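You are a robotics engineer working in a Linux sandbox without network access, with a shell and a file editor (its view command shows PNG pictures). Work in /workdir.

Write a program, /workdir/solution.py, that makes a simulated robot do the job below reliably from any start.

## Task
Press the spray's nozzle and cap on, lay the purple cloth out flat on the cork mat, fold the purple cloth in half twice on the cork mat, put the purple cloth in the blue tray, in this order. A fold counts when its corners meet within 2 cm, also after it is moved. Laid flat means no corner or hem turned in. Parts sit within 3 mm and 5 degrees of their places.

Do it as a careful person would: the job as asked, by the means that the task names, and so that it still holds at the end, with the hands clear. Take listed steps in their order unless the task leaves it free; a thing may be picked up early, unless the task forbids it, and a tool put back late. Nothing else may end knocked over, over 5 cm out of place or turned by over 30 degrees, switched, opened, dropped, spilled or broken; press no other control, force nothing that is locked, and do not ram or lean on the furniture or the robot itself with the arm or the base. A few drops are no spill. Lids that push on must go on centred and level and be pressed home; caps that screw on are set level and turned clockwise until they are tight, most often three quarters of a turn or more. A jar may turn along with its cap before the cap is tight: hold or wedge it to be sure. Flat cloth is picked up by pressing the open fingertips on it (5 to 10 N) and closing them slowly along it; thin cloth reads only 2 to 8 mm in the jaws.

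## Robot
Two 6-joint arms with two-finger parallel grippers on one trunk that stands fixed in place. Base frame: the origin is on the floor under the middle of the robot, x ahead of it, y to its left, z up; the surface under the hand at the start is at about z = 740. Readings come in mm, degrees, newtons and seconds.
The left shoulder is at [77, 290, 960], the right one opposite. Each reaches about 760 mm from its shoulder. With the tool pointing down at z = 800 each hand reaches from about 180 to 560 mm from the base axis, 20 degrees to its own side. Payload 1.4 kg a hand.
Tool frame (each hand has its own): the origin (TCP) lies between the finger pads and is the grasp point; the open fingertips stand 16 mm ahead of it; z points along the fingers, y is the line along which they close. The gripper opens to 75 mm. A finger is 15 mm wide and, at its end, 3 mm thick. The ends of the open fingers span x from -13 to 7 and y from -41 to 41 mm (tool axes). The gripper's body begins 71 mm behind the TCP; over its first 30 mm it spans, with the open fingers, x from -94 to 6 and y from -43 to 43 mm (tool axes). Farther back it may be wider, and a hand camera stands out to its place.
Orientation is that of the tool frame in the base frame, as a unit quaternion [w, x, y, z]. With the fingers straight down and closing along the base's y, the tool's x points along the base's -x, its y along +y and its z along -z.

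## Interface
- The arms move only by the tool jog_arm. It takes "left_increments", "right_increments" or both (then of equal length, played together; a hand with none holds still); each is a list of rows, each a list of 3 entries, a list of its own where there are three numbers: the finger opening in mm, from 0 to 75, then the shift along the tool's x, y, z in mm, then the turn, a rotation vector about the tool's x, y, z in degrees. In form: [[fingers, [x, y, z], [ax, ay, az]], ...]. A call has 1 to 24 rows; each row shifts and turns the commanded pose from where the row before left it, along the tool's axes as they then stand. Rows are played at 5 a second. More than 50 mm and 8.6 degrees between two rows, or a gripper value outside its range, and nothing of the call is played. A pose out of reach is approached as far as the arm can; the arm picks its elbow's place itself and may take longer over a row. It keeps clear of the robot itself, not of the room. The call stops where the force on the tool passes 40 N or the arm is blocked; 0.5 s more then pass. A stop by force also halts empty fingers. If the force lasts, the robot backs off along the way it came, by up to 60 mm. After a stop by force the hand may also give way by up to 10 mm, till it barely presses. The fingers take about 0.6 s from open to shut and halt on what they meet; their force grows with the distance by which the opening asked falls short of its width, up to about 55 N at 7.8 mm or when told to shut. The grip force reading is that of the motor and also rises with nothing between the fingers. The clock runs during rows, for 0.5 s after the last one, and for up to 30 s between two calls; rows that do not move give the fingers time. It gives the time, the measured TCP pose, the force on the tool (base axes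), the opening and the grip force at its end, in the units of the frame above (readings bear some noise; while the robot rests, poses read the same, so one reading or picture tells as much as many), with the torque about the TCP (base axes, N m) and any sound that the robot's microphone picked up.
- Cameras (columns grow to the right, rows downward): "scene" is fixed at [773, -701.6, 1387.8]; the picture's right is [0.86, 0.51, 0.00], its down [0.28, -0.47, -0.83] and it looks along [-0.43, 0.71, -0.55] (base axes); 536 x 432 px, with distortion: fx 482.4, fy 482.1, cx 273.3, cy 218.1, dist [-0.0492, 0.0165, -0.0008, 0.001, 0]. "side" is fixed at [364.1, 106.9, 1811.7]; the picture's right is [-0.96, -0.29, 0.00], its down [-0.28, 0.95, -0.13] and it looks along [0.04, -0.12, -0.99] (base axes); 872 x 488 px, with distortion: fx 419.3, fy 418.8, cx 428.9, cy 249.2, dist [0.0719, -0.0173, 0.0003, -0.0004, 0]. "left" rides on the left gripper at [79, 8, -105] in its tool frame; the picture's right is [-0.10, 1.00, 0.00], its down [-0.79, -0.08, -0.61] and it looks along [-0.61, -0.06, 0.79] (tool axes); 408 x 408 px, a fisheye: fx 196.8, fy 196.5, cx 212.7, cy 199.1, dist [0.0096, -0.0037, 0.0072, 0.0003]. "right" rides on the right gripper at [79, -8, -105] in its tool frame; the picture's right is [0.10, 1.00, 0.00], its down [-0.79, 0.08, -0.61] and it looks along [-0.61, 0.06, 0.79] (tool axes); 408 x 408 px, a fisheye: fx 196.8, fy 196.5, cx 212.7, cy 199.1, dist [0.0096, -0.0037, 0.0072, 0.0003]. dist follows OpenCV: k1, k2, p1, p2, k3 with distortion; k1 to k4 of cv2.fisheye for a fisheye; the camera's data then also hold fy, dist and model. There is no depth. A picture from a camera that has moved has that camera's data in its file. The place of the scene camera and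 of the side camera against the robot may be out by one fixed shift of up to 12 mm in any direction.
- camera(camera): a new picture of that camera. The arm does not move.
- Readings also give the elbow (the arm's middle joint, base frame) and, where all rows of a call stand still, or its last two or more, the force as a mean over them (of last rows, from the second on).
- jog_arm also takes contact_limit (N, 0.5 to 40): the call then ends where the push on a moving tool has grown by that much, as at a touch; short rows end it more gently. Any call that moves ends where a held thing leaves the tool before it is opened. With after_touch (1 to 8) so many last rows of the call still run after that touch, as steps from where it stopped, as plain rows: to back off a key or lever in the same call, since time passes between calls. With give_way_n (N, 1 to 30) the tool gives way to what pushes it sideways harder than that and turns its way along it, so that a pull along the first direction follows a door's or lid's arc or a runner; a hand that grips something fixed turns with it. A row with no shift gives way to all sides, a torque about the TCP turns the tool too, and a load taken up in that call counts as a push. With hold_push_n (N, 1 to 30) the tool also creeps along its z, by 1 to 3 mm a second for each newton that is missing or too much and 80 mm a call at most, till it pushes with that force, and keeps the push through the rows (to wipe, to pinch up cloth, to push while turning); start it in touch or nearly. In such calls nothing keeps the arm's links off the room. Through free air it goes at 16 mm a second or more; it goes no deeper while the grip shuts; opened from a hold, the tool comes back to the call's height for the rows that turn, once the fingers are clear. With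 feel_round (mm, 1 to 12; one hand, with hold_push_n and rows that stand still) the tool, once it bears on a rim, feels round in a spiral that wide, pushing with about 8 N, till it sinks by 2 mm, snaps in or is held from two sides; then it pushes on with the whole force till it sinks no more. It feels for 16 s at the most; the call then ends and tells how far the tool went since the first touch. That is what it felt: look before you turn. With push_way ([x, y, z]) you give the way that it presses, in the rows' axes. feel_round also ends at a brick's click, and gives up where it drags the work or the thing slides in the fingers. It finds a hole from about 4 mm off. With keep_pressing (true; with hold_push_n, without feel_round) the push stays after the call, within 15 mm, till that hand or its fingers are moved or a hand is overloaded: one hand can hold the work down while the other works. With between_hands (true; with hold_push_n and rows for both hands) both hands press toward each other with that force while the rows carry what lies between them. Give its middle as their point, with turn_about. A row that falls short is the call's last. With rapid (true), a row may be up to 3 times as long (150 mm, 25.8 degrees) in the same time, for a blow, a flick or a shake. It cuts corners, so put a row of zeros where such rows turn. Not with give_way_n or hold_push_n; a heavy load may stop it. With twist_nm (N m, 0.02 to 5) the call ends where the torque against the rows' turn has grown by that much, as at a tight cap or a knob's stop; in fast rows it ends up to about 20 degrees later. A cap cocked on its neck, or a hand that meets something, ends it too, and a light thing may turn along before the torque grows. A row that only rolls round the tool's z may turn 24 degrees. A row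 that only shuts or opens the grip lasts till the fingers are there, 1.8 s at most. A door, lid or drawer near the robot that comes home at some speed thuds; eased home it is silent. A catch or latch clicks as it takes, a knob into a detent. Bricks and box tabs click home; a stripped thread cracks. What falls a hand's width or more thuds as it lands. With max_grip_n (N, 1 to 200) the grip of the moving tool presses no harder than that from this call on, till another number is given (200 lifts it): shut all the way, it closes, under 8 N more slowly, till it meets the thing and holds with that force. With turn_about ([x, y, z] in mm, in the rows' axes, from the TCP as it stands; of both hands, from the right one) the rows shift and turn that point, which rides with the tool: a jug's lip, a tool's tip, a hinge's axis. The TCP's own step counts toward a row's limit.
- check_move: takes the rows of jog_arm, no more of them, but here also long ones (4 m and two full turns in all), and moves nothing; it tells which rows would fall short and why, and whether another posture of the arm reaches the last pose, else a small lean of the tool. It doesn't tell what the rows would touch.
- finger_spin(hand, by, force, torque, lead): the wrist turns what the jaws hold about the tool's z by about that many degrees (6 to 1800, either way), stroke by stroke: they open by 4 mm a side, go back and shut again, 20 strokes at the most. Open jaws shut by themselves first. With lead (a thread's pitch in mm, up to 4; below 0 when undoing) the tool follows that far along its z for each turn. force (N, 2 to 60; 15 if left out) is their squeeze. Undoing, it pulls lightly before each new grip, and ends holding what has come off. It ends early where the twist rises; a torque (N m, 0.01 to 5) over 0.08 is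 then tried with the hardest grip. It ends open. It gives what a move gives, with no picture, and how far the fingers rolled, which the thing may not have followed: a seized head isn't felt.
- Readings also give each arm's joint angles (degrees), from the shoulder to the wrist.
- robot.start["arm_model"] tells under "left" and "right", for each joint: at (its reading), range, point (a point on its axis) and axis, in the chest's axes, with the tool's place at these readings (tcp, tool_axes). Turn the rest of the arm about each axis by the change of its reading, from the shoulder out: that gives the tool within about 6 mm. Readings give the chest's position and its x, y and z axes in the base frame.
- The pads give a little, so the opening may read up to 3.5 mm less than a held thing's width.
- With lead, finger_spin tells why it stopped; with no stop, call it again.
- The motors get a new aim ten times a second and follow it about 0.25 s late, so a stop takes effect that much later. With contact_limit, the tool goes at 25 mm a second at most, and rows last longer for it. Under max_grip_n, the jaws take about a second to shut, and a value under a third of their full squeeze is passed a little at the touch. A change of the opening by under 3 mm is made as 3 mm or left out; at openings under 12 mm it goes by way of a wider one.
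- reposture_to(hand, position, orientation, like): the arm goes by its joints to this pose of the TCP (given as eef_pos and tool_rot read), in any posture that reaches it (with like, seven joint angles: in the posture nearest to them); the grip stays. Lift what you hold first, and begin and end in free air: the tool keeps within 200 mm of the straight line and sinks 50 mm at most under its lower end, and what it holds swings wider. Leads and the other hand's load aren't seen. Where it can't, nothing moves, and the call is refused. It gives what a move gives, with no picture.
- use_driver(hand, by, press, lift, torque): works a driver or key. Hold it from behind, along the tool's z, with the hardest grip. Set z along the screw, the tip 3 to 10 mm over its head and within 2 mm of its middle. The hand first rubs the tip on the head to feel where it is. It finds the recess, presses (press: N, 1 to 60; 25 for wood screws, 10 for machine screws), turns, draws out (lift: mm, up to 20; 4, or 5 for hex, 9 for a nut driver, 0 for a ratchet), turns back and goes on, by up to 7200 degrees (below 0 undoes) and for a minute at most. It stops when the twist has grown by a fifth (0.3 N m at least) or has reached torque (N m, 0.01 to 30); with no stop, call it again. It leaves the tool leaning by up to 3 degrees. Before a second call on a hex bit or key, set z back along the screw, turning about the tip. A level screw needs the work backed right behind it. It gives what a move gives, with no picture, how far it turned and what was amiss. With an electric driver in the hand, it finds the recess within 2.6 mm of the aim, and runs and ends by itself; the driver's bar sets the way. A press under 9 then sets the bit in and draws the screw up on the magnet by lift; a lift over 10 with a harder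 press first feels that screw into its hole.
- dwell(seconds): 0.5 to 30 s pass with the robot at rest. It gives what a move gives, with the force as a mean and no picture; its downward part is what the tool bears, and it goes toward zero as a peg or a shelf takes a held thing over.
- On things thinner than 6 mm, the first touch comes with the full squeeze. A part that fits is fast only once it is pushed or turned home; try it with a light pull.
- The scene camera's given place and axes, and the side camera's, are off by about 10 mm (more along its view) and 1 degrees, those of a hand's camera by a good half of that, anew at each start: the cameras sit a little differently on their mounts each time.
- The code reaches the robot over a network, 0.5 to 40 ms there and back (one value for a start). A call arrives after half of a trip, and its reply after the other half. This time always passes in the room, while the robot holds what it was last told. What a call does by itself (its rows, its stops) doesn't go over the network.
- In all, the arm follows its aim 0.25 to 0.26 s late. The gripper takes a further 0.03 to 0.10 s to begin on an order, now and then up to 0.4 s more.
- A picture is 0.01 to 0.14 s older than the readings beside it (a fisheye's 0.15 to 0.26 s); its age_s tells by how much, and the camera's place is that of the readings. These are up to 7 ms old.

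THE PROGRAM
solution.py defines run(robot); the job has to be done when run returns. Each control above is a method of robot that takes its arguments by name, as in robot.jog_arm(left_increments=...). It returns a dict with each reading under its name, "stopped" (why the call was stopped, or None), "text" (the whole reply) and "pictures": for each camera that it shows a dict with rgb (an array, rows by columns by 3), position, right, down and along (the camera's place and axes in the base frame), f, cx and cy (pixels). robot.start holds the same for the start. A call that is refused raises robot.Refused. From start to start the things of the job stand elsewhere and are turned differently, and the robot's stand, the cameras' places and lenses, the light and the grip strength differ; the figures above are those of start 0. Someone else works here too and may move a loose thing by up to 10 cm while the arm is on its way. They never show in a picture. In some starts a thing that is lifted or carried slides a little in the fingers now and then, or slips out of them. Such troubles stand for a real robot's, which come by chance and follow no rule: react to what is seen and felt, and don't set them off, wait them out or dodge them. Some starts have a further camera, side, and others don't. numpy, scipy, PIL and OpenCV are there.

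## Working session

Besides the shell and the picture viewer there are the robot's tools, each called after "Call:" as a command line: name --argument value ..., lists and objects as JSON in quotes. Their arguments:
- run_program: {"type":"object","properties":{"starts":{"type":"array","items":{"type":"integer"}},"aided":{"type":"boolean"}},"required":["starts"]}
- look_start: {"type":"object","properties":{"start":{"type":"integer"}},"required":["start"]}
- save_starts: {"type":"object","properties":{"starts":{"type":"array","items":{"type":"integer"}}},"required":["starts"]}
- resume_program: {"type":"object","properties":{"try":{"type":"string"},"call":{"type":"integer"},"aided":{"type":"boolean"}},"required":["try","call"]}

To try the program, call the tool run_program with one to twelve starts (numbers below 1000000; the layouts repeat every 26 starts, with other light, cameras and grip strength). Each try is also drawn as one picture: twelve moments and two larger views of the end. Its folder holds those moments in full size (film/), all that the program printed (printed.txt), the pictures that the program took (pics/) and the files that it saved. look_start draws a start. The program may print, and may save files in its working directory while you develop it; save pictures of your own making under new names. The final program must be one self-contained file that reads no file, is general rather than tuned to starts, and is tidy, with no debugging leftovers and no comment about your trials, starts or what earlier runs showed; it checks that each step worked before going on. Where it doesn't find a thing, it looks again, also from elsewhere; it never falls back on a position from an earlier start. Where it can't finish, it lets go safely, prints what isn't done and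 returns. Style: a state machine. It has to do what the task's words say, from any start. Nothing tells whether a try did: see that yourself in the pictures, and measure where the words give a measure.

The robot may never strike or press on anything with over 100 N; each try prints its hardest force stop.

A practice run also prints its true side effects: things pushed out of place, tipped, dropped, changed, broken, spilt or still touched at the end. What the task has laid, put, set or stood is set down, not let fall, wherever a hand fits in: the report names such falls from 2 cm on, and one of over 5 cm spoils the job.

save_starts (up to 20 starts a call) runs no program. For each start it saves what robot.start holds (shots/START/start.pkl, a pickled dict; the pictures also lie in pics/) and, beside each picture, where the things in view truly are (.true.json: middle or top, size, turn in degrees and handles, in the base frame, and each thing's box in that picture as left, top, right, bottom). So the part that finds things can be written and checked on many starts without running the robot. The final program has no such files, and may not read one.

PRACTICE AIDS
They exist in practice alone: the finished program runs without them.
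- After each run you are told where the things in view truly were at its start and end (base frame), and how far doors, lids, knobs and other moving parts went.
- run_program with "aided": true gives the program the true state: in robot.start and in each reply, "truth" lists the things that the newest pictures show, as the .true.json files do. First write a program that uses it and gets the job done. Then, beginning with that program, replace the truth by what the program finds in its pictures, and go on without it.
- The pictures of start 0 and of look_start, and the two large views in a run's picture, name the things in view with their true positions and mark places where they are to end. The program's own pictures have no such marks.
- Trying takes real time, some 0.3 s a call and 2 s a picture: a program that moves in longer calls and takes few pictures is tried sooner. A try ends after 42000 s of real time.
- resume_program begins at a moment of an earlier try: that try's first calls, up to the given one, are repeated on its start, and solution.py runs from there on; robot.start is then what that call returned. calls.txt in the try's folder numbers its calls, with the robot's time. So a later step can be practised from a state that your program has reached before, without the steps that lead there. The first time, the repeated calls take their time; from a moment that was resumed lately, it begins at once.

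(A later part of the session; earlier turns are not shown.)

```bash
cd /workdir; cat src/kin.py src/view.py src/calib.py
```

```text
import time

import cv2
import numpy as np
from scipy import ndimage
from scipy.optimize import least_squares
from scipy.spatial.transform import Rotation

# ---------------------------------------------------------------- geometry

UP = np.array([0.0, 0.0, 1.0])
TOOL_DOWN = np.diag([-1.0, 1.0, -1.0])


def vec(*values):
    return np.array(values, float)


def norm(v):
    return np.linalg.norm(v, axis=-1)


def unit(v):
    return np.asarray(v, float) / np.maximum(norm(v), 1e-9)[..., None]


def wrap(degrees):
    return (degrees + 180.0) % 360.0 - 180.0


def rot(axis, degrees):
    """Rotation matrices about the x, y or z axis (0, 1, 2)."""
    angle = np.radians(degrees)
    m = np.zeros(np.shape(angle) + (3, 3))
    i, j = (axis + 1) % 3, (axis + 2) % 3
    m[..., axis, axis] = 1.0
    m[..., i, i] = m[..., j, j] = np.cos(angle)
    m[..., j, i] = np.sin(angle)
    m[..., i, j] = -m[..., j, i]
    return m


def from_rotvec(degrees):
    return Rotation.from_rotvec(np.array(degrees, float), degrees=True).as_matrix()


def to_rotvec(matrix):
    return Rotation.from_matrix(matrix).as_rotvec(degrees=True)


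def apply(matrix, v):
    return (matrix @ np.asarray(v, float)[..., None])[..., 0]


def heading(v):
    return np.degrees(np.arctan2(v[..., 1], v[..., 0]))


def along(degrees):
    angle = np.radians(degrees)
    return np.stack([np.cos(angle), np.sin(angle), np.zeros_like(angle)], -1)


def at_height(point, z):
    return vec(point[0], point[1], z)


def tool_axes(yaw, tilt, lean=0.0):
    """The tool pointing down, tilted forward toward the heading yaw; the jaws close across it."""
    return rot(2, yaw) @ rot(0, lean) @ rot(1, -np.asarray(tilt, float)) @ TOOL_DOWN


class Kinematics:
    """Closed-form model of one arm; joints are yaw, shoulder, elbow, wrist pitch, yaw, roll."""

    SHOULDER_OUT, UPPER, FORE, FORE_UP, WRIST = 20.0, 264.0, 245.0, 60.0, 74.0
    TCP = vec(44.0, 0.0, 166.3)

    def __init__(self, model, chest):
        self.base = vec(model["point"][0][0], model["point"][0][1], chest[2])
        self.sign = -np.sign(model["axis"][0][2])
        self.limits = np.delete(np.array(model["range"], float), 2, axis=0)

    def chain(self, q):
        """Shoulder, elbow, two wrist points, TCP and the tool's axes."""
        q = np.moveaxis(q, -1, 0)
        turn = rot(2, -self.sign * q[0])
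        shoulder = self.base + turn[..., 0] * self.SHOULDER_OUT
        elbow = shoulder + (turn @ rot(1, q[1]))[..., 2] * self.UPPER
        wrist = elbow + turn @ rot(1, q[1] + q[2] - 90.0) @ vec(self.FORE, 0.0, self.FORE_UP)
        frame = turn @ rot(1, q[1] + q[2] + q[3] - 180.0)
        hand = wrist - frame[..., 2] * self.WRIST
        axes = frame @ rot(0, self.sign * (q[4] - 90.0)) @ rot(2, self.sign * q[5]) @ TOOL_DOWN
        return shoulder, elbow, wrist, hand, hand + axes @ self.TCP, axes

    def forward(self, q):
        return self.chain(q)[4:]

    def inverse(self, point, axes):
        """Joint angles for poses; where the arm is too short, it is left stretched out."""
        hand = point - axes @ self.TCP - self.base
        yaw = heading(hand)
        local = rot(2, -yaw) @ axes @ TOOL_DOWN
        side = -np.degrees(np.arcsin(np.clip(local[..., 1, 2], -1.0, 1.0)))
        pitch = np.arctan2(local[..., 0, 2], local[..., 2, 2])
        roll = np.degrees(np.arctan2(local[..., 1, 0], local[..., 1, 1]))
        r = norm(hand[..., :2]) - self.SHOULDER_OUT + self.WRIST * np.sin(pitch)
        z = hand[..., 2] + self.WRIST * np.cos(pitch)
        fore = np.hypot(self.FORE, self.FORE_UP)
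        bend = np.arccos(np.clip((r * r + z * z - self.UPPER ** 2 - fore ** 2) / (2 * self.UPPER * fore), -1, 1))
        shoulder = np.degrees(np.arctan2(r, z) - np.arctan2(fore * np.sin(bend), self.UPPER + fore * np.cos(bend)))
        elbow = np.degrees(bend + np.arctan2(self.FORE_UP, self.FORE))
        return np.stack([-self.sign * yaw, shoulder, elbow, wrap(np.degrees(pitch) + 180.0 - shoulder - elbow),
                         90.0 + self.sign * side, self.sign * roll], -1)

    def margin(self, q):
        """Degrees left to the nearest joint limit or to a straight elbow."""
        ends = np.minimum(q - self.limits[:, 0], self.limits[:, 1] - q).min(-1)
        return np.minimum(ends, (q[..., 2] - 26.0) / 2.0)

    def deflection(self, q, softness):
        """The tool's shift and turn for each newton that pushes its fingertips up."""
        points, axes = self.forward(np.vstack([q, q + 0.01 * np.eye(6)]))
        twists = np.hstack([points[1:] - points[0], to_rotvec(axes[1:] @ axes[0].T)]) / 0.01
        tips = points[:, 2] + 14.0 * axes[:, 2, 2]
        return (softness * np.degrees(tips[1:] - tips[0]) / 10.0) @ twists

    def load(self, q):
        """Rough gravity torque (N m) on the three pitch joints and the wrist's yaw joint."""
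        shoulder, elbow, wrist, hand, _, axes = self.chain(q)
        masses = [(1.4, (shoulder + elbow) / 2), (1.0, (elbow + wrist) / 2), (0.8, (wrist + hand) / 2),
                  (0.7, hand + axes[..., 2] * 60.0)]
        out = along(-self.sign * q[..., 0])
        across = np.cross(out, UP) * self.sign
        levers = [(shoulder, out), (elbow, out), (wrist, out), (hand, across)]
        return np.stack([sum(m * ((p - pivot) * way).sum(-1) for m, p in masses[i:]) * 0.0098
                         for i, (pivot, way) in enumerate(levers)], -1)


# ---------------------------------------------------------------- cameras

class View:
    """One picture with its lens and its place in the base frame."""

    def __init__(self, picture):
        self.image = balanced(np.asarray(picture["rgb"]))
        self.origin = np.array(picture["position"], float)
        axes = np.column_stack([picture["right"], picture["down"], picture["along"]])
        self.axes = Rotation.from_matrix(axes).as_matrix()
        self.focal = vec(picture["f"], picture.get("fy", picture["f"]))
        self.centre = vec(picture["cx"], picture["cy"])
        self.dist = np.array(picture.get("dist", np.zeros(5)), float)
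        self.fisheye = picture.get("model") == "fisheye"

    def pixels(self, local):
        """Pixels of points given in the camera's own axes."""
        x, y, z = np.moveaxis(np.asarray(local, float), -1, 0)
        k = self.dist
        if self.fisheye:
            r = np.maximum(np.hypot(x, y), 1e-9)
            t = np.minimum(np.arctan2(r, z), 1.6)
            s = t * (1 + t * t * (k[0] + t * t * (k[1] + t * t * (k[2] + t * t * k[3])))) / r
            u, v = x * s, y * s
        else:
            z = np.maximum(z, 1e-3)
            x, y = np.clip(x / z, -1.8, 1.8), np.clip(y / z, -1.8, 1.8)
            r2 = np.minimum(x * x + y * y, 2.0)
            s = 1 + r2 * (k[0] + r2 * (k[1] + r2 * k[4]))
            u = x * s + 2 * k[2] * x * y + k[3] * (r2 + 2 * x * x)
            v = y * s + k[2] * (r2 + 2 * y * y) + 2 * k[3] * x * y
        return np.stack([u, v], -1) * self.focal + self.centre

    def local_rays(self, pixels):
        """Unit directions of pixels in the camera's own axes."""
        uv = (np.asarray(pixels, float) - self.centre) / self.focal
        k = self.dist
        if self.fisheye:
            r = np.maximum(np.linalg.norm(uv, axis=-1, keepdims=True), 1e-9)
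            t = r
            for _ in range(8):
                t = r / (1 + t * t * (k[0] + t * t * (k[1] + t * t * (k[2] + t * t * k[3]))))
            return np.concatenate([uv / r * np.sin(t), np.cos(t)], -1)
        xy, one = uv, np.ones_like(uv[..., :1])
        for _ in range(8):
            xy = xy + uv - (self.pixels(np.concatenate([xy, one], -1)) - self.centre) / self.focal
        rays = np.concatenate([xy, one], -1)
        return rays / np.linalg.norm(rays, axis=-1, keepdims=True)

    def project(self, points):
        return self.pixels((np.asarray(points, float) - self.origin) @ self.axes)

    def shows(self, pixels):
        """Whether pixels lie inside the picture and the lens's circle."""
        inside = ((pixels > 1.0) & (pixels < np.array(self.image.shape[1::-1]) - 2.0)).all(-1)
        return inside & ((norm((pixels - self.centre) / self.focal) < 1.08) | (not self.fisheye))

    def rays(self, pixels):
        return self.local_rays(pixels) @ self.axes.T

    def on_plane(self, pixels, z):
        rays = self.rays(pixels)
        return self.origin + rays * ((z - self.origin[2]) / np.minimum(rays[..., 2:], -1e-3))

    def sample(self, image, points, fill=0):
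        """An image's values where a grid of base-frame points appears in it."""
        uv = self.project(points).astype(np.float32)
        return cv2.remap(image, uv[..., 0], uv[..., 1], cv2.INTER_LINEAR, borderValue=fill)


# ---------------------------------------------------------------- calibration on the cork mat

TABLE_Z, MAT_Z = 740.0, 743.0
MAT_HALF = vec(180.0, 190.0)
OPEN = 75.0
FINGER_TIP = vec(4.7, 1.7, 15.2)


def balanced(rgb):
    """The picture as floats, scaled so that the grey bench and walls read about 1 in each colour."""
    image = cv2.GaussianBlur(rgb.astype(np.float32), (0, 0), 0.6)
    pixels = image[::3, ::3].reshape(-1, 3)
    top = pixels.max(1)
    grey = pixels[(pixels.min(1) > 0.72 * top) & (top > 0.45 * np.percentile(top, 97))]
    return image / np.maximum(np.median(grey if len(grey) > 50 else pixels, axis=0), 1.0)


def blobs(mask, smallest):
    """The connected parts of a mask, largest first."""
    count, labels, stats, _ = cv2.connectedComponentsWithStats(mask.astype(np.uint8))
    order = 1 + np.argsort(-stats[1:, 4])
    return [labels == i for i in order if stats[i, 4] >= smallest]


def outline(mask, image, reach=4.0):
    """Points on a mask's border, their outward normals and the image's profile across it."""
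    contours = cv2.findContours(mask.astype(np.uint8), cv2.RETR_EXTERNAL, cv2.CHAIN_APPROX_NONE)[0]
    points = np.vstack([c[:, 0] for c in contours])
    rows, columns = np.gradient(cv2.GaussianBlur(mask.astype(np.float32), (0, 0), 1.5))
    normals = -unit(np.stack([columns, rows], -1)[points[:, 1], points[:, 0]])
    grid = (points[:, None] + normals[:, None] * np.linspace(-reach, reach, 17)[:, None]).astype(np.float32)
    return points, normals, cv2.remap(image, grid[..., 0], grid[..., 1], cv2.INTER_LINEAR)


def crossing(profile, reach=4.0):
    """Where each profile passes from its inner to its outer level, in pixels from its middle."""
    inner, outer = profile[:, :2].mean(1, keepdims=True), profile[:, -2:].mean(1, keepdims=True)
    share = np.clip((profile - outer) / (inner - outer + 1e-9), -0.2, 1.2)
    return (share[:, 1:] + share[:, :-1]).mean(1) * reach - reach


def mat_edges(view):
    """Pixels where cork meets the bare bench."""
    red, green, blue = np.moveaxis(view.image, -1, 0)
    total = red + green + blue + 0.2
    parts = blobs((red - blue > 0.15 * total) & (green - blue > 0.04 * total) & (red - green > 0.06 * total), 300)
    if not parts:
        return np.zeros((0, 2))
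    points, normals, profile = outline(np.any(parts, axis=0), view.image)
    inner, outer = profile[:, :2].mean(1), profile[:, -2:].mean(1)
    bench = (outer[:, 2] > 1.6 * inner[:, 2]) & (outer[:, 1] > 1.05 * inner[:, 1]) & (outer.min(1) > 0.75 * outer.max(1))
    edges = points + normals * crossing(profile[..., 2])[:, None]
    return edges[bench][::2]


class Mat:
    """The cork mat. Its first estimate fixes the frame that both arms and all cameras are fitted to."""

    def __init__(self, centre, yaw):
        self.centre = at_height(centre, MAT_Z)
        self.axes = rot(2, yaw)

    @classmethod
    def find(cls, views):
        points = [view.on_plane(mat_edges(view), MAT_Z)[:, :2] for view in views]
        points = np.vstack(points)
        points = points[(points[:, 0] > 100.0) & (norm(points) < 1200.0)]
        if len(points) < 100:
            return None
        middle = np.percentile(points, [3, 97], axis=0).mean(0)

        def misfit(x):
            return (np.abs((points - x[:2]) @ rot(2, x[2])[:2, :2]) - MAT_HALF).max(1)

        fits = [least_squares(misfit, [*middle, yaw], loss="cauchy", f_scale=15.0) for yaw in (-30.0, 0.0, 30.0)]
        best = min(fits, key=lambda fit: fit.cost)
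        if np.median(np.abs(best.fun)) > 25.0:
            return None
        return cls(best.x[:2], (best.x[2] + 45.0) % 90.0 - 45.0)

    def local(self, points):
        return ((points - self.centre) @ self.axes)[..., :2]

    def ground(self, point):
        return MAT_Z if (np.abs(self.local(point)) < MAT_HALF).all() else TABLE_Z

    def near(self, point):
        """Whether a point lies on the part of the bench where the spray's parts can be."""
        return bool((np.abs(self.local(point) - [80.0, -150.0]) < [310.0, 350.0]).all())

    def edge_misfit(self, rays, origin, axes):
        """The angle by which each ray misses the mat's nearest edge."""
        origin, rays = (origin - self.centre) @ self.axes, rays @ axes.T @ self.axes
        hits = (origin + rays * (-origin[2] / np.minimum(rays[:, 2:], -0.01)))[:, :2]
        across = (np.abs(hits) - MAT_HALF).argmax(1)
        side = np.sign(hits[np.arange(len(hits)), across])
        out = side * MAT_HALF[across] - origin[across]
        down = np.where(out * side < 0, TABLE_Z - MAT_Z, 0.0) - origin[2]
        miss = rays[np.arange(len(rays)), across] * down - rays[:, 2] * out
        return miss / np.hypot(out, down), np.abs(hits).min(1) < MAT_HALF[0] - 15.0

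    def locate(self, view, spread):
        """Move a view to where the mat's edges say it is, within spread (degrees, mm) of its place.

        Returns the information matrix of the edges alone, or None if they don't fit."""
        rays = view.local_rays(mat_edges(view))
        if len(rays) < 40:
            return None
        prior = np.repeat(spread, 3)

        def misfit(x, rays):
            return self.edge_misfit(rays, view.origin + x[3:], from_rotvec(x[:3]) @ view.axes)[0] * view.focal[0]

        x = np.zeros(6)
        for scale in (8.0, 2.5, 0.8, 0.3):
            for _ in range(6):
                miss = misfit(x, rays)
                slope = np.column_stack([(misfit(x + d, rays) - miss) / 1e-3 for d in np.eye(6) * 1e-3])
                straight = self.edge_misfit(rays, view.origin + x[3:], from_rotvec(x[:3]) @ view.axes)[1]
                weight = straight * (np.abs(slope).max(1) < 50.0) / (scale ** 2 + miss ** 2) / 4.0
                information = slope.T @ (slope * weight[:, None])
                x -= np.linalg.solve(information + np.diag(prior ** -2.0), slope.T @ (weight * miss) + x / prior ** 2)
        if np.mean(np.abs(misfit(x, rays)) < 0.8) < 0.6 or np.abs(x / prior).max() > 6.0:
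            return None
        view.origin, view.axes = view.origin + x[3:], from_rotvec(x[:3]) @ view.axes
        return information


def finger_tips(view, expected):
    """Pixels of the two dark fingertips near where they are expected, or None."""
    found = []
    for u, v in np.round(expected).astype(int):
        patch = cv2.resize(view.image[v - 30:v + 40, u - 30:u + 30, 0], None, fx=4, fy=4, interpolation=cv2.INTER_CUBIC)
        parts = [part for part in blobs(patch < 0.7 * np.median(patch[:40]), 2000) if part[-1].any()]
        if not parts or parts[0][:12].any():
            return None
        top = parts[0].any(1).argmax()
        middle = int(np.flatnonzero(parts[0][top]).mean())
        if not 30 < middle < 210 or top > 230:
            return None
        window = patch[top - 12:top + 24, middle - 24:middle + 24]
        behind = window[:4]
        if behind.min() < 0.8 * behind.max():
            return None
        dark = window < (behind.mean() + np.percentile(window[16:], 10)) / 2
        first = dark.any(1).argmax()
        column = np.nonzero(dark[first:first + 6])[1].mean()
        found.append([u - 30 + (middle - 24 + column + 0.5) / 4 - 0.5, v - 30 + (top - 12 + first) / 4 - 0.5])
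    return np.array(found)


class TrueArm:
    """Maps joint readings to the hand's true pose, fitted to what the hand's camera sees.

    Unknowns: joint zeros, give under load, the base's turn and place, the camera's turn and place."""

    USUAL = vec(0, 0, 0, 0, 0, 0, .04, .05, .5, .7, 0, -.7, 0, 0, 0, 0, 0, 0, 0, 0, 0, 0)
    SPREAD = vec(2, 1.5, 1.5, 3, 2, 3, .04, .06, .3, .4, .7, .7, 3, 20, 20, 8, .5, .5, .5, 6, 6, 7)
    PLAY = np.repeat([0.15, 0.8], 3)

    def __init__(self, kinematics, mount):
        self.kin, self.mount = kinematics, mount
        self.x = self.USUAL.copy()
        self.poses, self.tips = [], []

    def _give(self, q, x):
        return x[..., :6] + np.pad(x[..., 6:10] * self.kin.load(q), [(0, 0)] * (q.ndim - 1) + [(1, 1)])

    def tool(self, q, x=None):
        x = self.x if x is None else x
        point, axes = self.kin.forward(q + self._give(q, x))
        turn = from_rotvec(x[10:13])
        return (point - self.kin.base) @ turn.T + self.kin.base + x[13:16], turn @ axes

    def joints(self, point, axes):
        """The readings at which the tool truly has this pose."""
        turn = from_rotvec(self.x[10:13])
        true = self.kin.inverse((point - self.kin.base - self.x[13:16]) @ turn + self.kin.base, turn.T @ axes)
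        return true - self._give(true - self.x[:6], self.x)

    def camera_mount(self, x=None):
        x = self.x if x is None else x
        return self.mount[0] + x[19:22], from_rotvec(x[16:19]) @ self.mount[1]

    def camera(self, q, x=None):
        point, axes = self.tool(q, x)
        origin, turn = self.camera_mount(x)
        return point + axes @ origin, axes @ turn

    def tip_points(self, width, x=None):
        """The fingertips in the camera's axes."""
        origin, turn = self.camera_mount(x)
        tips = FINGER_TIP * [[1, -1, 1], [1, 1, 1]] + np.multiply.outer(width, [[0, -0.5, 0], [0, 0.5, 0]])
        return (tips - origin) @ turn

    def learn(self, view, q, width, mat):
        """Refit the model with what a view of the hand's camera shows."""
        view.origin, view.axes = self.camera(q)
        tips = finger_tips(view, view.pixels(self.tip_points(width))) if width > OPEN - 0.5 else None
        if tips is not None:
            self.tips.append(view.local_rays(tips))
        information = mat.locate(view, (3.0, 15.0) if len(self.poses) < 6 else (0.6, 3.0))
        if information is not None:
            blurred = np.linalg.inv(np.linalg.inv(information + 1e-6 * np.eye(6)) + np.diag(self.PLAY ** 2))
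            self.poses.append((q, view.origin, view.axes, np.linalg.cholesky(blurred).T))
            self.fit()

    def fit(self):
        q, origins, axes, weights = (np.array(column) for column in zip(*self.poses[-60:]))

        def misfit(scaled):
            x = self.USUAL + scaled * self.SPREAD
            origin, turn = self.camera(q, x)
            error = np.hstack([to_rotvec(turn @ axes.transpose(0, 2, 1)), origin - origins])
            parts = [apply(weights, error).ravel(), scaled]
            if self.tips:
                parts.append((unit(self.tip_points(OPEN, x)) - np.median(self.tips, axis=0)).ravel() / 0.001)
            return np.concatenate(parts)

        start = (self.x - self.USUAL) / self.SPREAD
        self.x = self.USUAL + least_squares(misfit, start, loss="soft_l1", f_scale=2.0, max_nfev=8).x * self.SPREAD
```

```bash
cd /workdir; cat src/arm.py src/plan.py
```

```text
# ---------------------------------------------------------------- arms

class Failed(Exception):
    """A step did not work; the message says what was seen or felt."""


def path(start, end, step=30.0, turn=7.0):
    """Evenly spaced poses on the straight way from one pose to another, without the first."""
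    spin = to_rotvec(start[1].T @ end[1])
    count = int(np.ceil(max(1.0, norm(end[0] - start[0]) / step, norm(spin) / turn)))
    return [(start[0] + (end[0] - start[0]) * k / count, start[1] @ from_rotvec(spin * k / count))
            for k in range(1, count + 1)]


class Arm:
    """One arm. Its point and axes are the true pose of the tool, as far as the model knows it."""

    LINK_GIVE = vec(0.04, 0.04, 0.05, 0.5, 0.7, 0.7)
    MOTOR_GIVE = vec(0.15, 0.125, 0.125, 1.8, 2.2, 2.5)

    def __init__(self, rig, side, start):
        self.rig, self.side = rig, side
        self.kin = Kinematics(start["arm_model"][side], start["chest position"])
        self.read(start)
        camera = View(start["pictures"][side])
        point, axes = self.aim = self.kin.forward(self.q)
        self.model = TrueArm(self.kin, (axes.T @ (camera.origin - point), axes.T @ camera.axes))
        self.grip = min(self.width, OPEN)
        self.trim = np.zeros(3)

    def read(self, reply):
        angles = np.delete(np.array(reply[self.side + "_joint angles"], float), 2)
        self.q = self.kin.inverse(np.array(reply[self.side + "_eef_pos"], float), self.kin.forward(angles)[1])
        if np.abs(self.q - angles).max() > 1.0:
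            self.q = angles
        self.width = reply[self.side + "_grip_width"]
        self.force = np.array(reply.get(self.side + "_mean force") or reply[self.side + "_ft_force"], float)

    def tool(self, q):
        point, axes = self.model.tool(q)
        return point + self.trim, axes

    def joints(self, point, axes):
        return self.model.joints(point - self.trim, axes)

    @property
    def pose(self):
        return self.tool(self.q)

    @property
    def point(self):
        return self.pose[0]

    @property
    def axes(self):
        return self.pose[1]

    @property
    def aimed(self):
        """The true pose that the motors are told to hold."""
        return self.tool(self.kin.inverse(*self.aim))

    def resync(self, lost, exact=False):
        """Keep the notion of the commanded pose near the measured one: stops and limits change it."""
        point, axes = self.kin.forward(self.q)
        miss, turn = point - self.aim[0], to_rotvec(self.aim[1].T @ axes)
        share = 1.0 if lost else 0.0 if exact else 1.0 if norm(miss) > 20.0 or norm(turn) > 6.0 else 0.15
        self.aim = self.aim[0] + share * miss, self.aim[1] @ from_rotvec(share * turn)

    def margin(self, point, axes):
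        return self.kin.margin(self.joints(point, axes))

    def rows(self, poses, grips):
        """Rows that take the commanded pose through true poses, and the commanded pose after each."""
        rows, aims = [], [self.aim]
        for pose, grip in zip(poses, grips):
            point, axes = aims[-1]
            goal = aims[-1] if pose is None else self.kin.forward(self.joints(*pose))
            shift, turn = axes.T @ (goal[0] - point), to_rotvec(axes.T @ goal[1])
            shift, turn = shift / max(1.0, norm(shift) / 49.0), turn / max(1.0, norm(turn) / 8.5)
            rows.append([float(np.clip(grip, 0.0, OPEN)), shift.tolist(), turn.tolist()])
            aims.append((point + axes @ shift, axes @ from_rotvec(turn)))
        return rows, aims[1:]

    def play(self, poses, grips=None, **options):
        return self.rig.play({self: poses}, None if grips is None else {self: grips}, **options)

    def move(self, point, axes=None, step=30.0, grip=None, **options):
        start = self.aimed
        poses = path(start, (np.asarray(point, float), start[1] if axes is None else axes), step)
        return self.play(poses, None if grip is None else [grip] * len(poses), **options)

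    def shift(self, by, **options):
        return self.move(self.aimed[0] + by, **options)

    def settle(self, point, axes, within=1.0, tries=3):
        """Work off what the soft joints have left of a move."""
        for _ in range(tries):
            miss, turn = point - self.point, axes @ self.axes.T
            if norm(miss) < within and norm(to_rotvec(turn)) < 1.2 * within:
                return
            aimed = self.aimed
            self.play([(aimed[0] + 0.85 * miss, from_rotvec(0.7 * to_rotvec(turn)) @ aimed[1]), None])

    def sink(self, goal, axes, most=3.0, step=2.5):
        """Go straight down to a point in short steps, or till the push passes most (N) or something snaps.

        Under a push the soft joints would swing the tool aside, so the command leads against that.
        Returns the push, the tool's height and whether a snap was heard."""
        free, push, point = [], 0.0, self.point
        for _ in range(60):
            give = self.kin.deflection(self.q, self.LINK_GIVE + self.MOTOR_GIVE) * -4.5
            if push < 3.0:
                give = vec(0.0, 0.0, -np.clip(point[2] - goal[2], 0.5, step), 0.0, 0.0, 0.0)
            flex = self.kin.deflection(self.q, self.LINK_GIVE) * push
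            lean = to_rotvec(axes @ self.axes.T) - flex[3:]
            aimed = self.aimed
            self.play([(aimed[0] + give[:3] + 0.6 * at_height(goal - point, 0.0), from_rotvec(give[3:] + 0.3 * lean) @ aimed[1])],
                      exact=True)
            push = max(self.force[2] - np.median(free[-5:] or self.force[2]), 0.0)
            if push < 1.5:
                free.append(self.force[2])
            point = self.point + self.kin.deflection(self.q, self.LINK_GIVE)[:3] * push
            snapped = "snap" in self.rig.reply["text"]
            log('      sink', round(push, 1), point - goal, self.force, snapped)
            if snapped or push > most or self.rig.reply["stopped"] or point[2] < goal[2] + 0.4:
                break
            if push > 3.0 and norm((point - goal)[:2]) > 7.0:
                break
        return push, point[2], snapped

    def fingers(self, opening, rows=1, **options):
        openings = np.linspace(min(self.width, OPEN), opening, rows + 1)[1:]
        return self.play([None] * rows, openings, **options)

    def look(self, learn=False):
        """The hand camera's view, placed by the mat, which also trims the notion of where the tool is."""
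        self.play([None])
        view = View(self.rig.picture(self.side))
        if learn:
            self.model.learn(view, self.q, self.width, self.rig.mat)
        view.origin, view.axes = self.model.camera(self.q)
        if self.rig.mat.locate(view, (0.25, 1.5)) is None:
            view.origin = view.origin + self.trim
        else:
            origin, turn = self.model.camera_mount()
            self.trim = view.origin - view.axes @ turn.T @ origin - self.model.tool(self.q)[0]
        return view


class Rig:
    """The robot: both arms and the fixed cameras."""

    def __init__(self, robot):
        self.robot = robot
        self.left, self.right = self.arms = [Arm(self, side, robot.start) for side in ("left", "right")]
        self.fixed = {name: None for name in ("scene", "side") if name in robot.start["pictures"]}
        self.mat = None
        self.posts = {}

    def picture(self, name):
        return self.robot.camera(camera=name)["pictures"][name]

    def look(self, name):
        """A fixed camera's view, placed by the mat the first time that it shows the mat well."""
        view = View(self.picture(name))
        if self.fixed[name] is not None:
            view.origin, view.axes = self.fixed[name]
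        elif self.mat.locate(view, (1.0, 15.0)) is not None:
            self.fixed[name] = view.origin, view.axes
        return view

    def play(self, poses, grips=None, exact=False, **options):
        """Play poses (None: stay) and openings for one arm or both. Returns why it stopped, if it did."""
        grips = grips or {}
        count = max(len(p) for p in poses.values())
        plans = {}
        for arm, way in poses.items():
            openings = list(grips.get(arm, [arm.grip]))
            plans[arm] = arm.rows(list(way) + [None] * (count - len(way)), openings + openings[-1:] * count)
        for first in range(0, count, 24):
            rows = {arm.side + "_increments": plan[0][first:first + 24] for arm, plan in plans.items()}
            self.reply = self.robot.jog_arm(**rows, **options)
            for arm in self.arms:
                arm.read(self.reply)
            for arm, (played, aims) in plans.items():
                last = min(first + 24, count) - 1
                arm.grip, arm.aim = played[last][0], aims[last]
                arm.resync(bool(self.reply["stopped"]) or "hold_push_n" in options, exact)
            if self.reply["stopped"]:
                return self.reply["stopped"]
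        return None



# ---------------------------------------------------------------- choosing postures

PAD = vec(2.0, 0.0, 16.0)
HAND_BALLS = np.array([[-14, 20, -25, 14], [-40, 22, -55, 20], [-76, 34, -90, 22], [-20, 34, -90, 22],
                       [-26, 72, -118, 18], [-66, 58, -118, 18]], float)
HAND_BALLS = np.vstack([HAND_BALLS, HAND_BALLS * [1, -1, 1, 1],
                        [[-44, 0, -150, 48], [-52, 0, -200, 64], [40, 0, -135, 14], [80, 0, -104, 22]]])
BALL_RADII = np.concatenate([HAND_BALLS[:, 3], [40.0, 36.0, 36.0, 36.0, 50.0, 62.0]])
CHEST_X, CHEST_TOP = 150.0, 960.0
# Room round the mat that is not the job's (low and high corner): wall, tray, parts board, repair stand, leaflet.
KEEP_OUT = np.array([[[-900, 480, 0], [900, 900, 2000]], [[85, 220, 0], [305, 440, 770]], [[-85, -500, 0], [135, -328, 757]],
                     [[-85, -900, 0], [135, -500, 782]], [[162, -900, 0], [360, -353, 1005]]], float)
YAWS, TILTS = (grid.ravel() for grid in np.meshgrid(np.arange(-180.0, 180.0, 7.5), np.arange(-20.0, 76.0, 5.0)))
POSTURES = tool_axes(YAWS, TILTS)


def angle_between(a, b):
    return np.degrees(np.arccos(np.clip(((a * b).sum((-1, -2)) - 1.0) / 2.0, -1.0, 1.0)))


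def lowest_tip(axes):
    """How far the fingertips reach below the TCP."""
    return -axes[..., 2, 2] * 16.0 + np.maximum(-axes[..., 2, 0] * 7.0, axes[..., 2, 0] * 13.0)


def tip_pose(tip, axes, pad=PAD):
    """The pose that puts a spot of the pads over a point and the fingertips' lowest corner at its height."""
    point = tip - axes @ pad
    point[..., 2] = tip[2] + lowest_tip(axes)
    return point, axes


def tip_of(pose):
    return at_height(pose[0] + pose[1] @ PAD, pose[0][2] - lowest_tip(pose[1]))


def balls(arm, point, axes):
    """Centres of balls that cover the hand and the forearm."""
    _, elbow, wrist, hand = arm.kin.chain(arm.kin.inverse(point, axes))[:4]
    links = [elbow + (wrist - elbow) * share for share in (0.0, 0.25, 0.5, 0.75, 1.0)] + [(wrist + hand) / 2]
    return np.concatenate([point[..., None, :] + HAND_BALLS[:, :3] @ np.swapaxes(axes, -1, -2), np.stack(links, -2)], -2)


def gap(first, second):
    """The least distance between two sets of balls."""
    return (norm(first[..., :, None, :] - second[..., None, :, :]) - BALL_RADII[:, None] - BALL_RADII).min((-1, -2))


def headroom(centres, rig):
    """The least distance of balls from the bench, the chest, the room kept out of and upright posts."""
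    x, y, z = np.moveaxis(centres, -1, 0)
    chest = np.hypot(np.maximum(x - CHEST_X, 0.0), np.maximum(z - CHEST_TOP, 0.0))
    room = np.minimum(z - TABLE_Z, chest)
    local = np.concatenate([rig.mat.local(centres), z[..., None]], -1)
    for low, high in KEEP_OUT:
        room = np.minimum(room, norm(np.maximum(np.maximum(low - local, local - high), 0.0)))
    for place, radius, top in rig.posts.values():
        beside = np.maximum(norm(centres[..., :2] - place[:2]) - radius, 0.0)
        room = np.minimum(room, np.hypot(beside, np.maximum(z - top, 0.0)))
    return (room - BALL_RADII).min(-1)


def strain(arm, point, axes, lifts=(0.0,), spare=3.0):
    """A cost for what poses lack of reach and room, also when lifted; 1000 or more if they cannot be taken."""
    cost = 0.0
    for lift in lifts:
        margin = arm.margin(point + UP * lift, axes)
        room = headroom(balls(arm, point + UP * lift, axes), arm.rig)
        cost = cost + 1000.0 * (margin < spare) + 4.0 * np.maximum(8.0 - margin, 0.0)
        cost = cost + 1000.0 * (room < 2.0) + 2.0 * np.maximum(12.0 - room, 0.0)
    return cost


def rated(arm, tip, cost, lifts=(0.0,)):
    return cost + strain(arm, *tip_pose(tip, POSTURES), lifts)


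def best_postures(tips, costs):
    """The cheapest posture for each arm that keeps the arms apart, and the cost of them all."""
    arms = list(tips)
    order = [np.argsort(costs[arm])[:90] for arm in arms]
    if len(arms) == 1:
        return {arms[0]: POSTURES[order[0][0]]}, costs[arms[0]].min()
    first, second = (balls(arm, *tip_pose(tips[arm], POSTURES[best])) for arm, best in zip(arms, order))
    apart = gap(first[:, None], second[None])
    total = costs[arms[0]][order[0]][:, None] + costs[arms[1]][order[1]]
    total = total + 1000.0 * (apart < 12.0) + 2.0 * np.maximum(40.0 - apart, 0.0)
    picks = np.unravel_index(total.argmin(), total.shape)
    return {arm: POSTURES[best[pick]] for arm, best, pick in zip(arms, order, picks)}, total.min()


def home(arm):
    """A pose at the arm's own side, clear of the work."""
    return vec(300.0, 250.0 * arm.kin.sign, 1030.0), tool_axes(-10.0 * arm.kin.sign, 5.0)


def joint_ways(ends, step=35.0):
    """Poses for each arm between two sets of joint angles, in equal numbers of rows."""
    for count in range(1, 200):
        ways = {arm: arm.model.tool(a + (b - a) * np.linspace(0, 1, count + 1)[:, None]) for arm, (a, b) in ends.items()}
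        if all(norm(np.diff(points, axis=0)).max() < step and angle_between(axes[1:], axes[:-1]).max() < 7.5
               for points, axes in ways.values()):
            break
    return ways


def glide(rig, goals, grips=None):
    """Move hands through free air by their joints, by the shortest route that keeps them clear."""
    for arm in goals:
        arm.trim = np.zeros(3)
    now = {arm: arm.kin.inverse(*arm.aim) for arm in rig.arms}
    end = {arm: arm.model.joints(*goals[arm]) if arm in goals else now[arm] for arm in rig.arms}
    rest = {arm: arm.model.joints(*home(arm)) for arm in rig.arms}
    stops = {arm: [(now[arm], now[arm]), (end[arm], end[arm]), (now[arm], end[arm])]
             + [(rest[arm], rest[arm]), (rest[arm], end[arm]), (now[arm], rest[arm])] * (arm in goals) for arm in rig.arms}
    routes = [[now, end]] + [[now, *({rig.left: a, rig.right: b} for a, b in zip(left, right)), end]
                             for left in stops[rig.left] for right in stops[rig.right]]
    best = None
    for route in sorted(routes, key=lambda r: sum(max(np.abs(a[arm] - b[arm]).max() for arm in a) for a, b in zip(r, r[1:]))):
        legs = [joint_ways({arm: (a[arm], b[arm]) for arm in a}) for a, b in zip(route, route[1:])
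                if any(a[arm] is not b[arm] for arm in a)]
        if not legs:
            return None
        ways = {arm: [np.concatenate([leg[arm][k][1:] for leg in legs]) for k in (0, 1)] for arm in rig.arms}
        covers = [balls(arm, *ways[arm]) for arm in rig.arms]
        room = np.min([gap(*covers) - 10.0] + [headroom(cover, rig) for arm, cover in zip(rig.arms, covers) if arm in goals], 0)
        lack = min(15.0, room[0], room[-1]) - 1.0 - room.min()
        if best is None or lack < best[0]:
            best = lack, ways
        if lack <= 0.0:
            break
    if best[0] > 15.0:
        raise Failed("there is no clear way for the arms")
    return rig.play({arm: list(zip(*best[1][arm])) for arm in goals}, grips)


def carry(rig, ways, wishes, step=22.0, **options):
    """Lead fingertips along ways together, each hand as near as it can be to the axes wished for."""
    last = {arm: arm.aimed for arm in ways}
    poses = {arm: [] for arm in ways}
    for k in range(len(next(iter(ways.values())))):
        tips = {arm: way[k] for arm, way in ways.items()}
        costs = {arm: rated(arm, tips[arm], angle_between(POSTURES, wishes[arm][k])
                            + angle_between(POSTURES, last[arm][1]) ** 2 / 40.0) for arm in ways}
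        postures, cost = best_postures(tips, costs)
        if cost > 1000.0:
            raise Failed("the hands cannot follow the way that the cloth has to go")
        goals = {arm: tip_pose(tips[arm], postures[arm]) for arm in ways}
        count = max(len(path(last[arm], goals[arm], step)) for arm in ways)
        for arm in ways:
            start, spin = tip_of(last[arm]), to_rotvec(last[arm][1].T @ postures[arm])
            poses[arm] += [tip_pose(start + (tips[arm] - start) * share, last[arm][1] @ from_rotvec(spin * share))
                           for share in np.arange(1, count + 1) / count]
        last = goals
    return rig.play(poses, **options)
```

```bash
cd /workdir; cat src/parts.py src/spray.py
```

```text
# ---------------------------------------------------------------- seeing the spray's parts

def teal(image):
    """How far green and blue stand above red, and the pixels of the label's and cap's colour."""
    red, green, blue = np.moveaxis(image, -1, 0)
    rise = np.minimum(green, blue) - red
    return rise, (rise > 0.3 * green + 0.02) & (np.abs(blue - green) < 0.6 * rise)


def black(image):
    """How dark each pixel is, and the pixels of the nozzle's colour."""
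    return -0.35 * np.minimum(image[..., 0], 1.0), (image.max(-1) < 0.3) & (np.ptp(image, axis=-1) < 0.09)


def at_pixels(image, pixels):
    pixels = pixels.astype(np.float32).reshape(-1, pixels.shape[-2], 2)
    return cv2.remap(image.astype(np.float32), pixels[..., 0], pixels[..., 1], cv2.INTER_CUBIC, borderMode=cv2.BORDER_REPLICATE)


class Cylinder:
    """A round part of one colour, fitted to its outline in any number of views."""

    solid = True

    def __init__(self, centre, axis=UP):
        self.centre, self.axis = np.array(centre, float), axis

    def contour(self, view):
        """Points on the outline, with their outward normals and lengths in the picture."""
        height = (view.origin - self.centre) @ self.axis
        eye = view.origin - self.centre - height * self.axis
        edge, half = np.arccos(self.radius / max(norm(eye), self.radius)), self.length / 2
        upper = 2 * np.pi - edge if self.solid and height > half else -edge
        lower = edge - 2 * np.pi if self.solid and height < -half else edge
        legs = [(edge, -half, edge, half), (edge, half, upper, half), (-edge, half, -edge, -half), (-edge, -half, lower, -half)]
        angle, offset = np.vstack([np.linspace(leg[:2], leg[2:], 16, endpoint=False) for leg in legs]).T[..., None]
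        points = self.centre + offset * self.axis + self.radius * (
            np.cos(angle) * unit(eye) + np.sin(angle) * np.cross(self.axis, unit(eye)))
        pixels = view.project(points)
        normals = (np.roll(pixels, -1, 0) - np.roll(pixels, 1, 0))[:, ::-1] * [0.5, -0.5]
        return points, unit(normals) * np.sign((normals * (pixels - pixels.mean(0))).sum()), norm(normals)

    def scale(self, view):
        return view.focal[0] / norm(self.centre - view.origin)

    def scores(self, view, contrast, shifts, step):
        """How well the outline lies on the colour's edge, for each shift of the part."""
        points, normals, lengths = self.contour(view)
        pixels, reach = view.project(points + shifts[:, None]), 0.8 + step * self.scale(view)
        rise = sum(at_pixels(contrast, pixels - gap * normals) - at_pixels(contrast, pixels + gap * normals)
                   for gap in (reach, 0.45 * reach))
        return np.tanh(np.maximum(rise, 0.0) / 0.5) @ lengths

    def fit(self, views, steps=(1.0, 0.3, 0.1), ways=np.eye(3)[:2]):
        """Slide the part along some ways, and turn it if it lies on its side, till its outline fits the views."""
        contrasts = [self.colour(view.image)[0] for view in views]
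        grid = (np.indices([9] * len(ways)).reshape(len(ways), -1).T - 4) @ np.array(ways)
        grid = grid[np.argsort(norm(grid))]
        for step in steps:
            turns = [0.0] if self.upright else vec(0, -1, 1, -2, 2, -3, 3) * (25.0 if step > 3.0 else 3.0 * step)
            tried = [type(self)(self.centre, rot(2, turn) @ self.axis) for turn in turns]
            scores = np.array([sum(part.scores(view, contrast, grid * step, step) for view, contrast in zip(views, contrasts))
                               for part in tried])
            turn, shift = np.unravel_index(scores.argmax(), scores.shape)
            self.centre, self.axis, self.score = self.centre + grid[shift] * step, tried[turn].axis, scores.max()
        return self

    def agreement(self, view):
        """The share of the outline that has the part's colour inside it and an edge on it."""
        points, normals, lengths = self.contour(view)
        contrast, mask = self.colour(view.image)
        pixels, gap = view.project(points), 1.0 + 0.8 * self.scale(view)
        inside, outside = pixels - gap * normals, pixels + gap * normals
        good = (at_pixels(contrast, inside) - at_pixels(contrast, outside) > 0.06) & (at_pixels(mask, inside - 0.5 * normals) > 0.5)
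        return float((good & view.shows(pixels))[0] @ lengths / lengths.sum())

    @property
    def upright(self):
        return abs(self.axis[2]) > 0.7

    @property
    def height(self):
        """The middle's height over what the part rests on."""
        return self.length / 2 if self.upright else self.radius

    @property
    def post(self):
        return self.centre, self.radius if self.upright else np.hypot(self.radius, self.length / 2), self.centre[2] + self.height

    @classmethod
    def rested(cls, views, mat, place, steps):
        """The part near a place on the bench, standing or lying, whichever fits the views better."""
        parts = [cls(place, axis) for axis in cls.attitudes]
        for part in parts:
            for some in (steps[:2], steps[2:]):
                part.centre[2] = mat.ground(part.centre) + part.height
                part.fit(views, some)
        log('      rested', cls.__name__, [(p.centre.round(1).tolist(), round(p.score, 1)) for p in parts])
        return max(parts, key=lambda part: part.score * (cls.favour if part.upright else 1.0))

    @classmethod
    def find(cls, views, mat, others=()):
        """The best fit among the patches of the part's colour and size on the bench, or None."""
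        found, tried = [], []
        for view in views:
            _, _, stats, middles = cv2.connectedComponentsWithStats(cls.colour(view.image)[1].astype(np.uint8))
            for area, middle in zip(stats[1:, 4], middles[1:]):
                seed = cls(view.on_plane(middle, TABLE_Z + cls(np.zeros(3)).height))
                size = area / seed.scale(view) ** 2 / (2.0 * cls.radius * cls.length)
                if (0.1 < size < 2.5 and area > 12 and mat.near(seed.centre)
                        and all(norm(seed.centre - place) > cls.radius for place in tried)):
                    tried.append(seed.centre)
                    found.append(cls.rested(views, mat, seed.centre, (cls.radius / 3.2, 2.0, 1.0, 0.5)))
        found = [part for part in found if all(norm((part.centre - other.centre)[:2]) > 0.9 * (cls.radius + other.radius) for other in others)]
        support = [np.sort([part.agreement(view) for view in views])[-2:].mean() for part in found]
        log('   find', cls.__name__, [(p.centre.round(1).tolist(), round(float(s), 2)) for p, s in zip(found, support)])
        return found[int(np.argmax(support))] if found and max(support) > cls.enough else None


class Bottle(Cylinder):
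    """The bottle, known by its label."""

    name, radius, length, height, enough = "bottle", 21.2, 60.5, 43.5, 0.3
    colour, attitudes, favour, solid = staticmethod(teal), [UP], 1.0, False
    NECK, STEM = 106.0, 113.0

    @property
    def foot(self):
        return self.centre - UP * self.height


class Nozzle(Cylinder):
    """The nozzle; its axis points out of its hole. It meets the bottle at entry and is home at seat."""

    name, radius, length, enough = "nozzle", 7.0, 16.0, 0.6
    colour, attitudes, favour = staticmethod(black), [-UP, along(0.0)], 1.08
    entry, seat, hold = 113.0, 106.0, 5.0

    def orient(self, views):
        return self.upright


class Cap(Cylinder):
    """The cap; once it is oriented, its axis points out of its open end."""

    name, radius, length, enough = "cap", 13.0, 36.0, 0.75
    colour, attitudes, favour = staticmethod(teal), [-UP, along(0.0)], 1.0
    entry, seat, hold = 122.0, 93.0, 18.0

    def orient(self, views):
        """Tell the open end by the shade inside it. Returns whether a view showed an end well enough."""
        votes = []
        spread = np.array([(a, b) for a in (-6.0, -2.0, 2.0, 6.0) for b in (-6.0, -2.0, 2.0, 6.0)])
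        for view in views:
            eye = unit(view.origin - self.centre)
            facing, near = eye @ self.axis, unit(eye - (eye @ self.axis) * self.axis)
            across = np.cross(self.axis, near)
            face = self.centre + np.sign(facing) * self.axis * 18.0 + spread @ [near, across]
            side = self.centre + near * 12.0 + spread @ [2.0 * self.axis, across]
            shade, light = (np.percentile(at_pixels(view.image[..., 1], view.project(points)), share)
                            for points, share in ((face, 25), (side, 50)))
            if abs(facing) * self.scale(view) > 0.3 and self.agreement(view) > 0.7:
                votes.append(np.sign(facing) * np.clip(0.5 - shade / light, -0.2, 0.2))
                log('      end', round(facing, 2), round(self.scale(view), 2), round(shade / light, 2))
        self.axis = self.axis * (-1.0 if sum(votes) < 0.0 else 1.0)
        return abs(sum(votes)) > 0.12


# ---------------------------------------------------------------- handling the spray's parts

HOLD = vec(2.0, 0.0, 9.0)
FINE_YAWS, FINE_TILTS = (grid.ravel() for grid in np.meshgrid(np.arange(-180.0, 180.0, 5.0), np.arange(-50.0, 58.0, 2.5)))
FINE = tool_axes(FINE_YAWS, FINE_TILTS)


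def outward(arm, point):
    return heading(point - arm.kin.base)


def peek(arm, point, yaw, learn=False):
    """A close view of a point, as near as may be along a heading, past the bottle."""
    origin = arm.model.camera_mount()[0]
    options = []
    for distance in (170.0, 220.0, 280.0, 350.0):
        points = point - POSTURES @ (origin + distance * vec(-0.36, 0.0, 0.93))
        cost = np.abs(wrap(YAWS - yaw)) + np.abs(TILTS - 25.0) + 0.25 * distance + strain(arm, points, POSTURES, (0.0, -25.0))
        sight = point + (points + POSTURES @ origin - point) * np.linspace(0.1, 0.9, 9)[:, None, None]
        for place, radius, top in arm.rig.posts.values():
            if norm((place - point)[:2]) > radius:
                cost += 150.0 * ((norm((sight - place)[..., :2]) < radius + 16.0) & (sight[..., 2] < top + 10.0)).any(0)
        cost += 1000.0 * (points[:, 2] - lowest_tip(POSTURES) < 800.0)
        cost += 1000.0 * clash(arm.rig, points - UP * 50.0, 35.0)
        options.append((cost.min(), points[cost.argmin()], POSTURES[cost.argmin()]))
    cost, *pose = min(options, key=lambda option: option[0])
    if cost > 1000.0:
        raise Failed("the hand cannot get a close view")
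    glide(arm.rig, {arm: pose})
    return arm.look(learn)


def clash(rig, points, clear, skip=None):
    """Whether points come near a post."""
    hit = np.zeros(points.shape[:-1], bool)
    for name, (place, radius, top) in rig.posts.items():
        if name != skip:
            hit |= (norm((points - place)[..., :2]) < radius + clear) & (points[..., 2] < top + 3.0)
    return hit


def grasp_poses(arm, part, axes):
    """Poses that straddle a part, and what each costs."""
    ground = part.centre[2] - part.height
    tip = at_height(part.centre, ground + (part.hold if part.upright else 4.0))
    points = tip_pose(tip, axes, HOLD)[0]
    posts, arm.rig.posts = arm.rig.posts, {name: post for name, post in arm.rig.posts.items() if name != part.name}
    cost = strain(arm, points, axes, (0.0, 30.0, 60.0), -2.0)
    for side in (-1.0, 1.0):
        for spot in (vec(3.0, side * (part.radius + 10.0), 14.0), vec(-3.0, side * (part.radius + 14.0), -5.0)):
            cost += 300.0 * clash(arm.rig, points + axes @ spot, 8.0)
    arm.rig.posts = posts
    return points, cost


def grasp(arm, part, axes):
    """Close the fingers on a part. Returns its middle and axis in the tool's frame."""
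    rig, opening = arm.rig, 2.0 * part.radius + 16.0
    if not part.upright:
        opening += (part.length - part.radius) * abs(part.axis @ axes[:, 1])
    goal = grasp_poses(arm, part, axes[None])[0][0]
    glide(rig, {arm: (goal + UP * 60.0, axes)}, {arm: [min(opening + 14.0, OPEN)]})
    del rig.posts[part.name]
    for height, steps in ((40.0, (2.0, 0.7, 0.2)), (part.height + 10.0, (0.7, 0.2)), (0.0, (0.4, 0.1))):
        if height:
            arm.move(goal + UP * (height + 6.0), axes, step=12.0, grip=opening if height < 40.0 else None)
        push = arm.sink(goal + UP * height, axes, 4.0, 3.0)[0]
        view = arm.look()
        part.fit([view], steps)
        log('   grasp', height, part.centre, round(part.agreement(view), 2), 'trim', arm.trim, push)
        if push > 4.0 or part.agreement(view) < (0.55 if height else 0.35):
            raise Failed(f"the {part.name} is not where it was seen")
        goal = grasp_poses(arm, part, axes[None])[0][0]
    arm.fingers(0.0, 4, max_grip_n=30.0)
    view = arm.look()
    part.centre = part.centre + ((arm.point - part.centre) @ arm.axes[:, 1]) * arm.axes[:, 1]
    log('   closed', arm.width, part.centre)
    part.fit([view], (0.4, 0.1), [unit(np.cross(arm.axes[:, 1], UP))])
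    log('   closed', part.centre, part.axis, round(part.agreement(view), 2), arm.axes.T @ (part.centre - arm.point))
    if arm.width < 2.0 * part.radius - 5.0:
        raise Failed(f"the fingers missed the {part.name}")
    return type(part)(arm.axes.T @ (part.centre - arm.point), arm.axes.T @ part.axis)


def in_hand(arm, held):
    return type(held)(arm.point + arm.axes @ held.centre, arm.axes @ held.axis)


def slide(arm, held, view):
    """How far a held part has slid down in the fingers."""
    if arm.width < 2.0 * held.radius - 5.0:
        raise Failed(f"the {held.name} slipped out of the fingers")
    part = in_hand(arm, held)
    before = part.centre[2]
    return before - part.fit([view], (1.0, 0.3, 0.1), [UP]).centre[2]


def set_down(arm, held, spot, axes):
    """Put a held part on a spot of the bench and draw the hand up."""
    goal = spot + UP * type(held)(spot, axes @ held.axis).height - axes @ held.centre
    glide(arm.rig, {arm: (goal + UP * 50.0, axes)})
    arm.move(goal + UP * 16.0, axes, step=12.0)
    arm.sink(goal - UP * 6.0, axes, 3.0, 2.0)
    let_go(arm, 2.0 * held.radius + 18.0)


def let_go(arm, opening):
    arm.play([arm.pose] * 3, np.linspace(arm.width, min(opening, OPEN), 4)[1:])
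    arm.shift(UP * 50.0, step=12.0)


def turn_over(arm, part, spot):
    """Take a part to a spot and stand it on its open end, or else lay it so that it can be stood up next."""
    points, costs = grasp_poses(arm, part, FINE)
    askew = np.degrees(np.arcsin(np.abs(FINE[:, :, 1] @ part.axis).clip(0.0, 1.0)))
    costs = costs + np.minimum(askew, 110.0 - askew) * 4.0
    point = spot + UP * (part.length / 2 + 8.0)
    places = strain(arm, np.tile(point, (len(FINE), 1)), FINE, (0.0, 50.0))
    picks, puts = np.argsort(costs)[:300], np.flatnonzero(places < 1000.0)
    after = np.einsum("pij,gj->gpi", FINE[puts], part.axis @ FINE[picks])
    standing = np.degrees(np.arccos(np.clip(-after[..., 2], -1.0, 1.0))) * 15.0 + 2000.0 * (askew[picks, None] > 8.0)
    lying = 400.0 + np.abs(after[..., 2]) * 2000.0 + np.abs(wrap(heading(after) - outward(arm, spot)))
    total = costs[picks, None] + places[puts] + np.minimum(standing, lying)
    pick, put = np.unravel_index(total.argmin(), total.shape)
    log('   turn', part.name, yt(FINE[picks[pick]]), yt(FINE[puts[put]]), total.min(), costs[picks[pick]], after[pick, put])
    if costs[picks[pick]] > 1000.0:
        raise Failed(f"the {part.name} is out of reach")
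    held = grasp(arm, part, FINE[picks[pick]])
    arm.shift(UP * 60.0, step=15.0)
    over_bottle(arm, spot)
    set_down(arm, held, spot, FINE[puts[put]])
    return type(part)(spot + UP * 15.0, after[pick, put])


def over_bottle(arm, goal):
    """Lift the hand over the bottle's height if the bottle is near its way."""
    way = arm.point + np.linspace(0.0, 1.0, 20)[:, None] * at_height(goal - arm.point, 0.0)
    if clash(arm.rig, way - UP * 50.0, 70.0).any():
        arm.move(at_height(arm.aimed[0], 925.0), step=20.0)


def wrist_levers(arm, points, axes):
    """How far a downward push at the tool lies from the wrist's soft joints."""
    _, _, wrist, hand = arm.kin.chain(arm.kin.inverse(points, axes))[:4]
    out = along(outward(arm, hand))
    return np.hypot(((points - wrist) * out).sum(-1), ((points - hand) * np.cross(UP, out)).sum(-1))


def pressing_costs(arm, bottle, height, axes):
    """Costs of postures for pushing down on the bottle with the fingertips at a height over its foot."""
    points = tip_pose(bottle.foot + UP * height, axes, HOLD)[0]
    posts, arm.rig.posts = arm.rig.posts, {**arm.rig.posts, "bottle": (bottle.centre, 22.0, bottle.foot[2] + 90.0)}
    cost = strain(arm, points, axes, (0.0, 45.0)) + 0.5 * wrist_levers(arm, points, axes)
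    arm.rig.posts = posts
    return cost + 1000.0 * (axes[:, 2, 0] > 0.0)


def sight_bottle(arm, bottle, learn=False):
    """Place the bottle anew from two close views."""
    views = [peek(arm, bottle.foot + UP * 70.0, outward(arm, bottle.centre) + turn, learn) for turn in (55.0, -55.0)]
    bottle.fit(views, (2.5, 1.0, 0.3, 0.1))
    log('   bottle', bottle.centre, [round(bottle.agreement(view), 2) for view in views])
    if max(bottle.agreement(view) for view in views) < 0.2:
        raise Failed("the bottle is not where it was seen")
    arm.rig.posts["bottle"] = bottle.centre, 22.0, bottle.foot[2] + 132.0
    return views


def push_on(arm, held, bottle, axes):
    """Centre the held part over the bottle and push it home. Returns whether it went on."""
    def over(height):
        return bottle.foot + UP * (height + held.length / 2) - axes @ held.centre

    glide(arm.rig, {arm: (over(held.entry + 45.0), axes)})
    for nudge in (0.0, 1.5, -1.5, 3.0, -3.0):
        arm.move(over(held.entry + 24.0), axes, step=10.0)
        for height in (16.0, 6.0):
            arm.sink(over(held.entry + height), axes, 4.0, 3.0)
            view = arm.look()
            seen = Bottle(bottle.centre).fit([view], (0.6, 0.2, 0.1))
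            slid = slide(arm, held, view)
            log('   over', height, seen.centre - bottle.centre, round(seen.agreement(view), 2), 'slid', slid, 'trim', arm.trim)
            st('over', held.name, 'bottle')
            if seen.agreement(view) > 0.25:
                bottle.centre = seen.centre
        aside = unit(np.cross(axes[:, 1], UP)) * nudge
        push, height, snapped = arm.sink(over(held.seat - 6.0) + aside, axes, 31.0, 2.0)
        depth = height - over(held.seat)[2]
        log('   pushed', push, depth, snapped)
        st('pushed', held.name, 'bottle')
        if snapped or depth < 4.5:
            return True
        arm.play([arm.pose])
    return False
```

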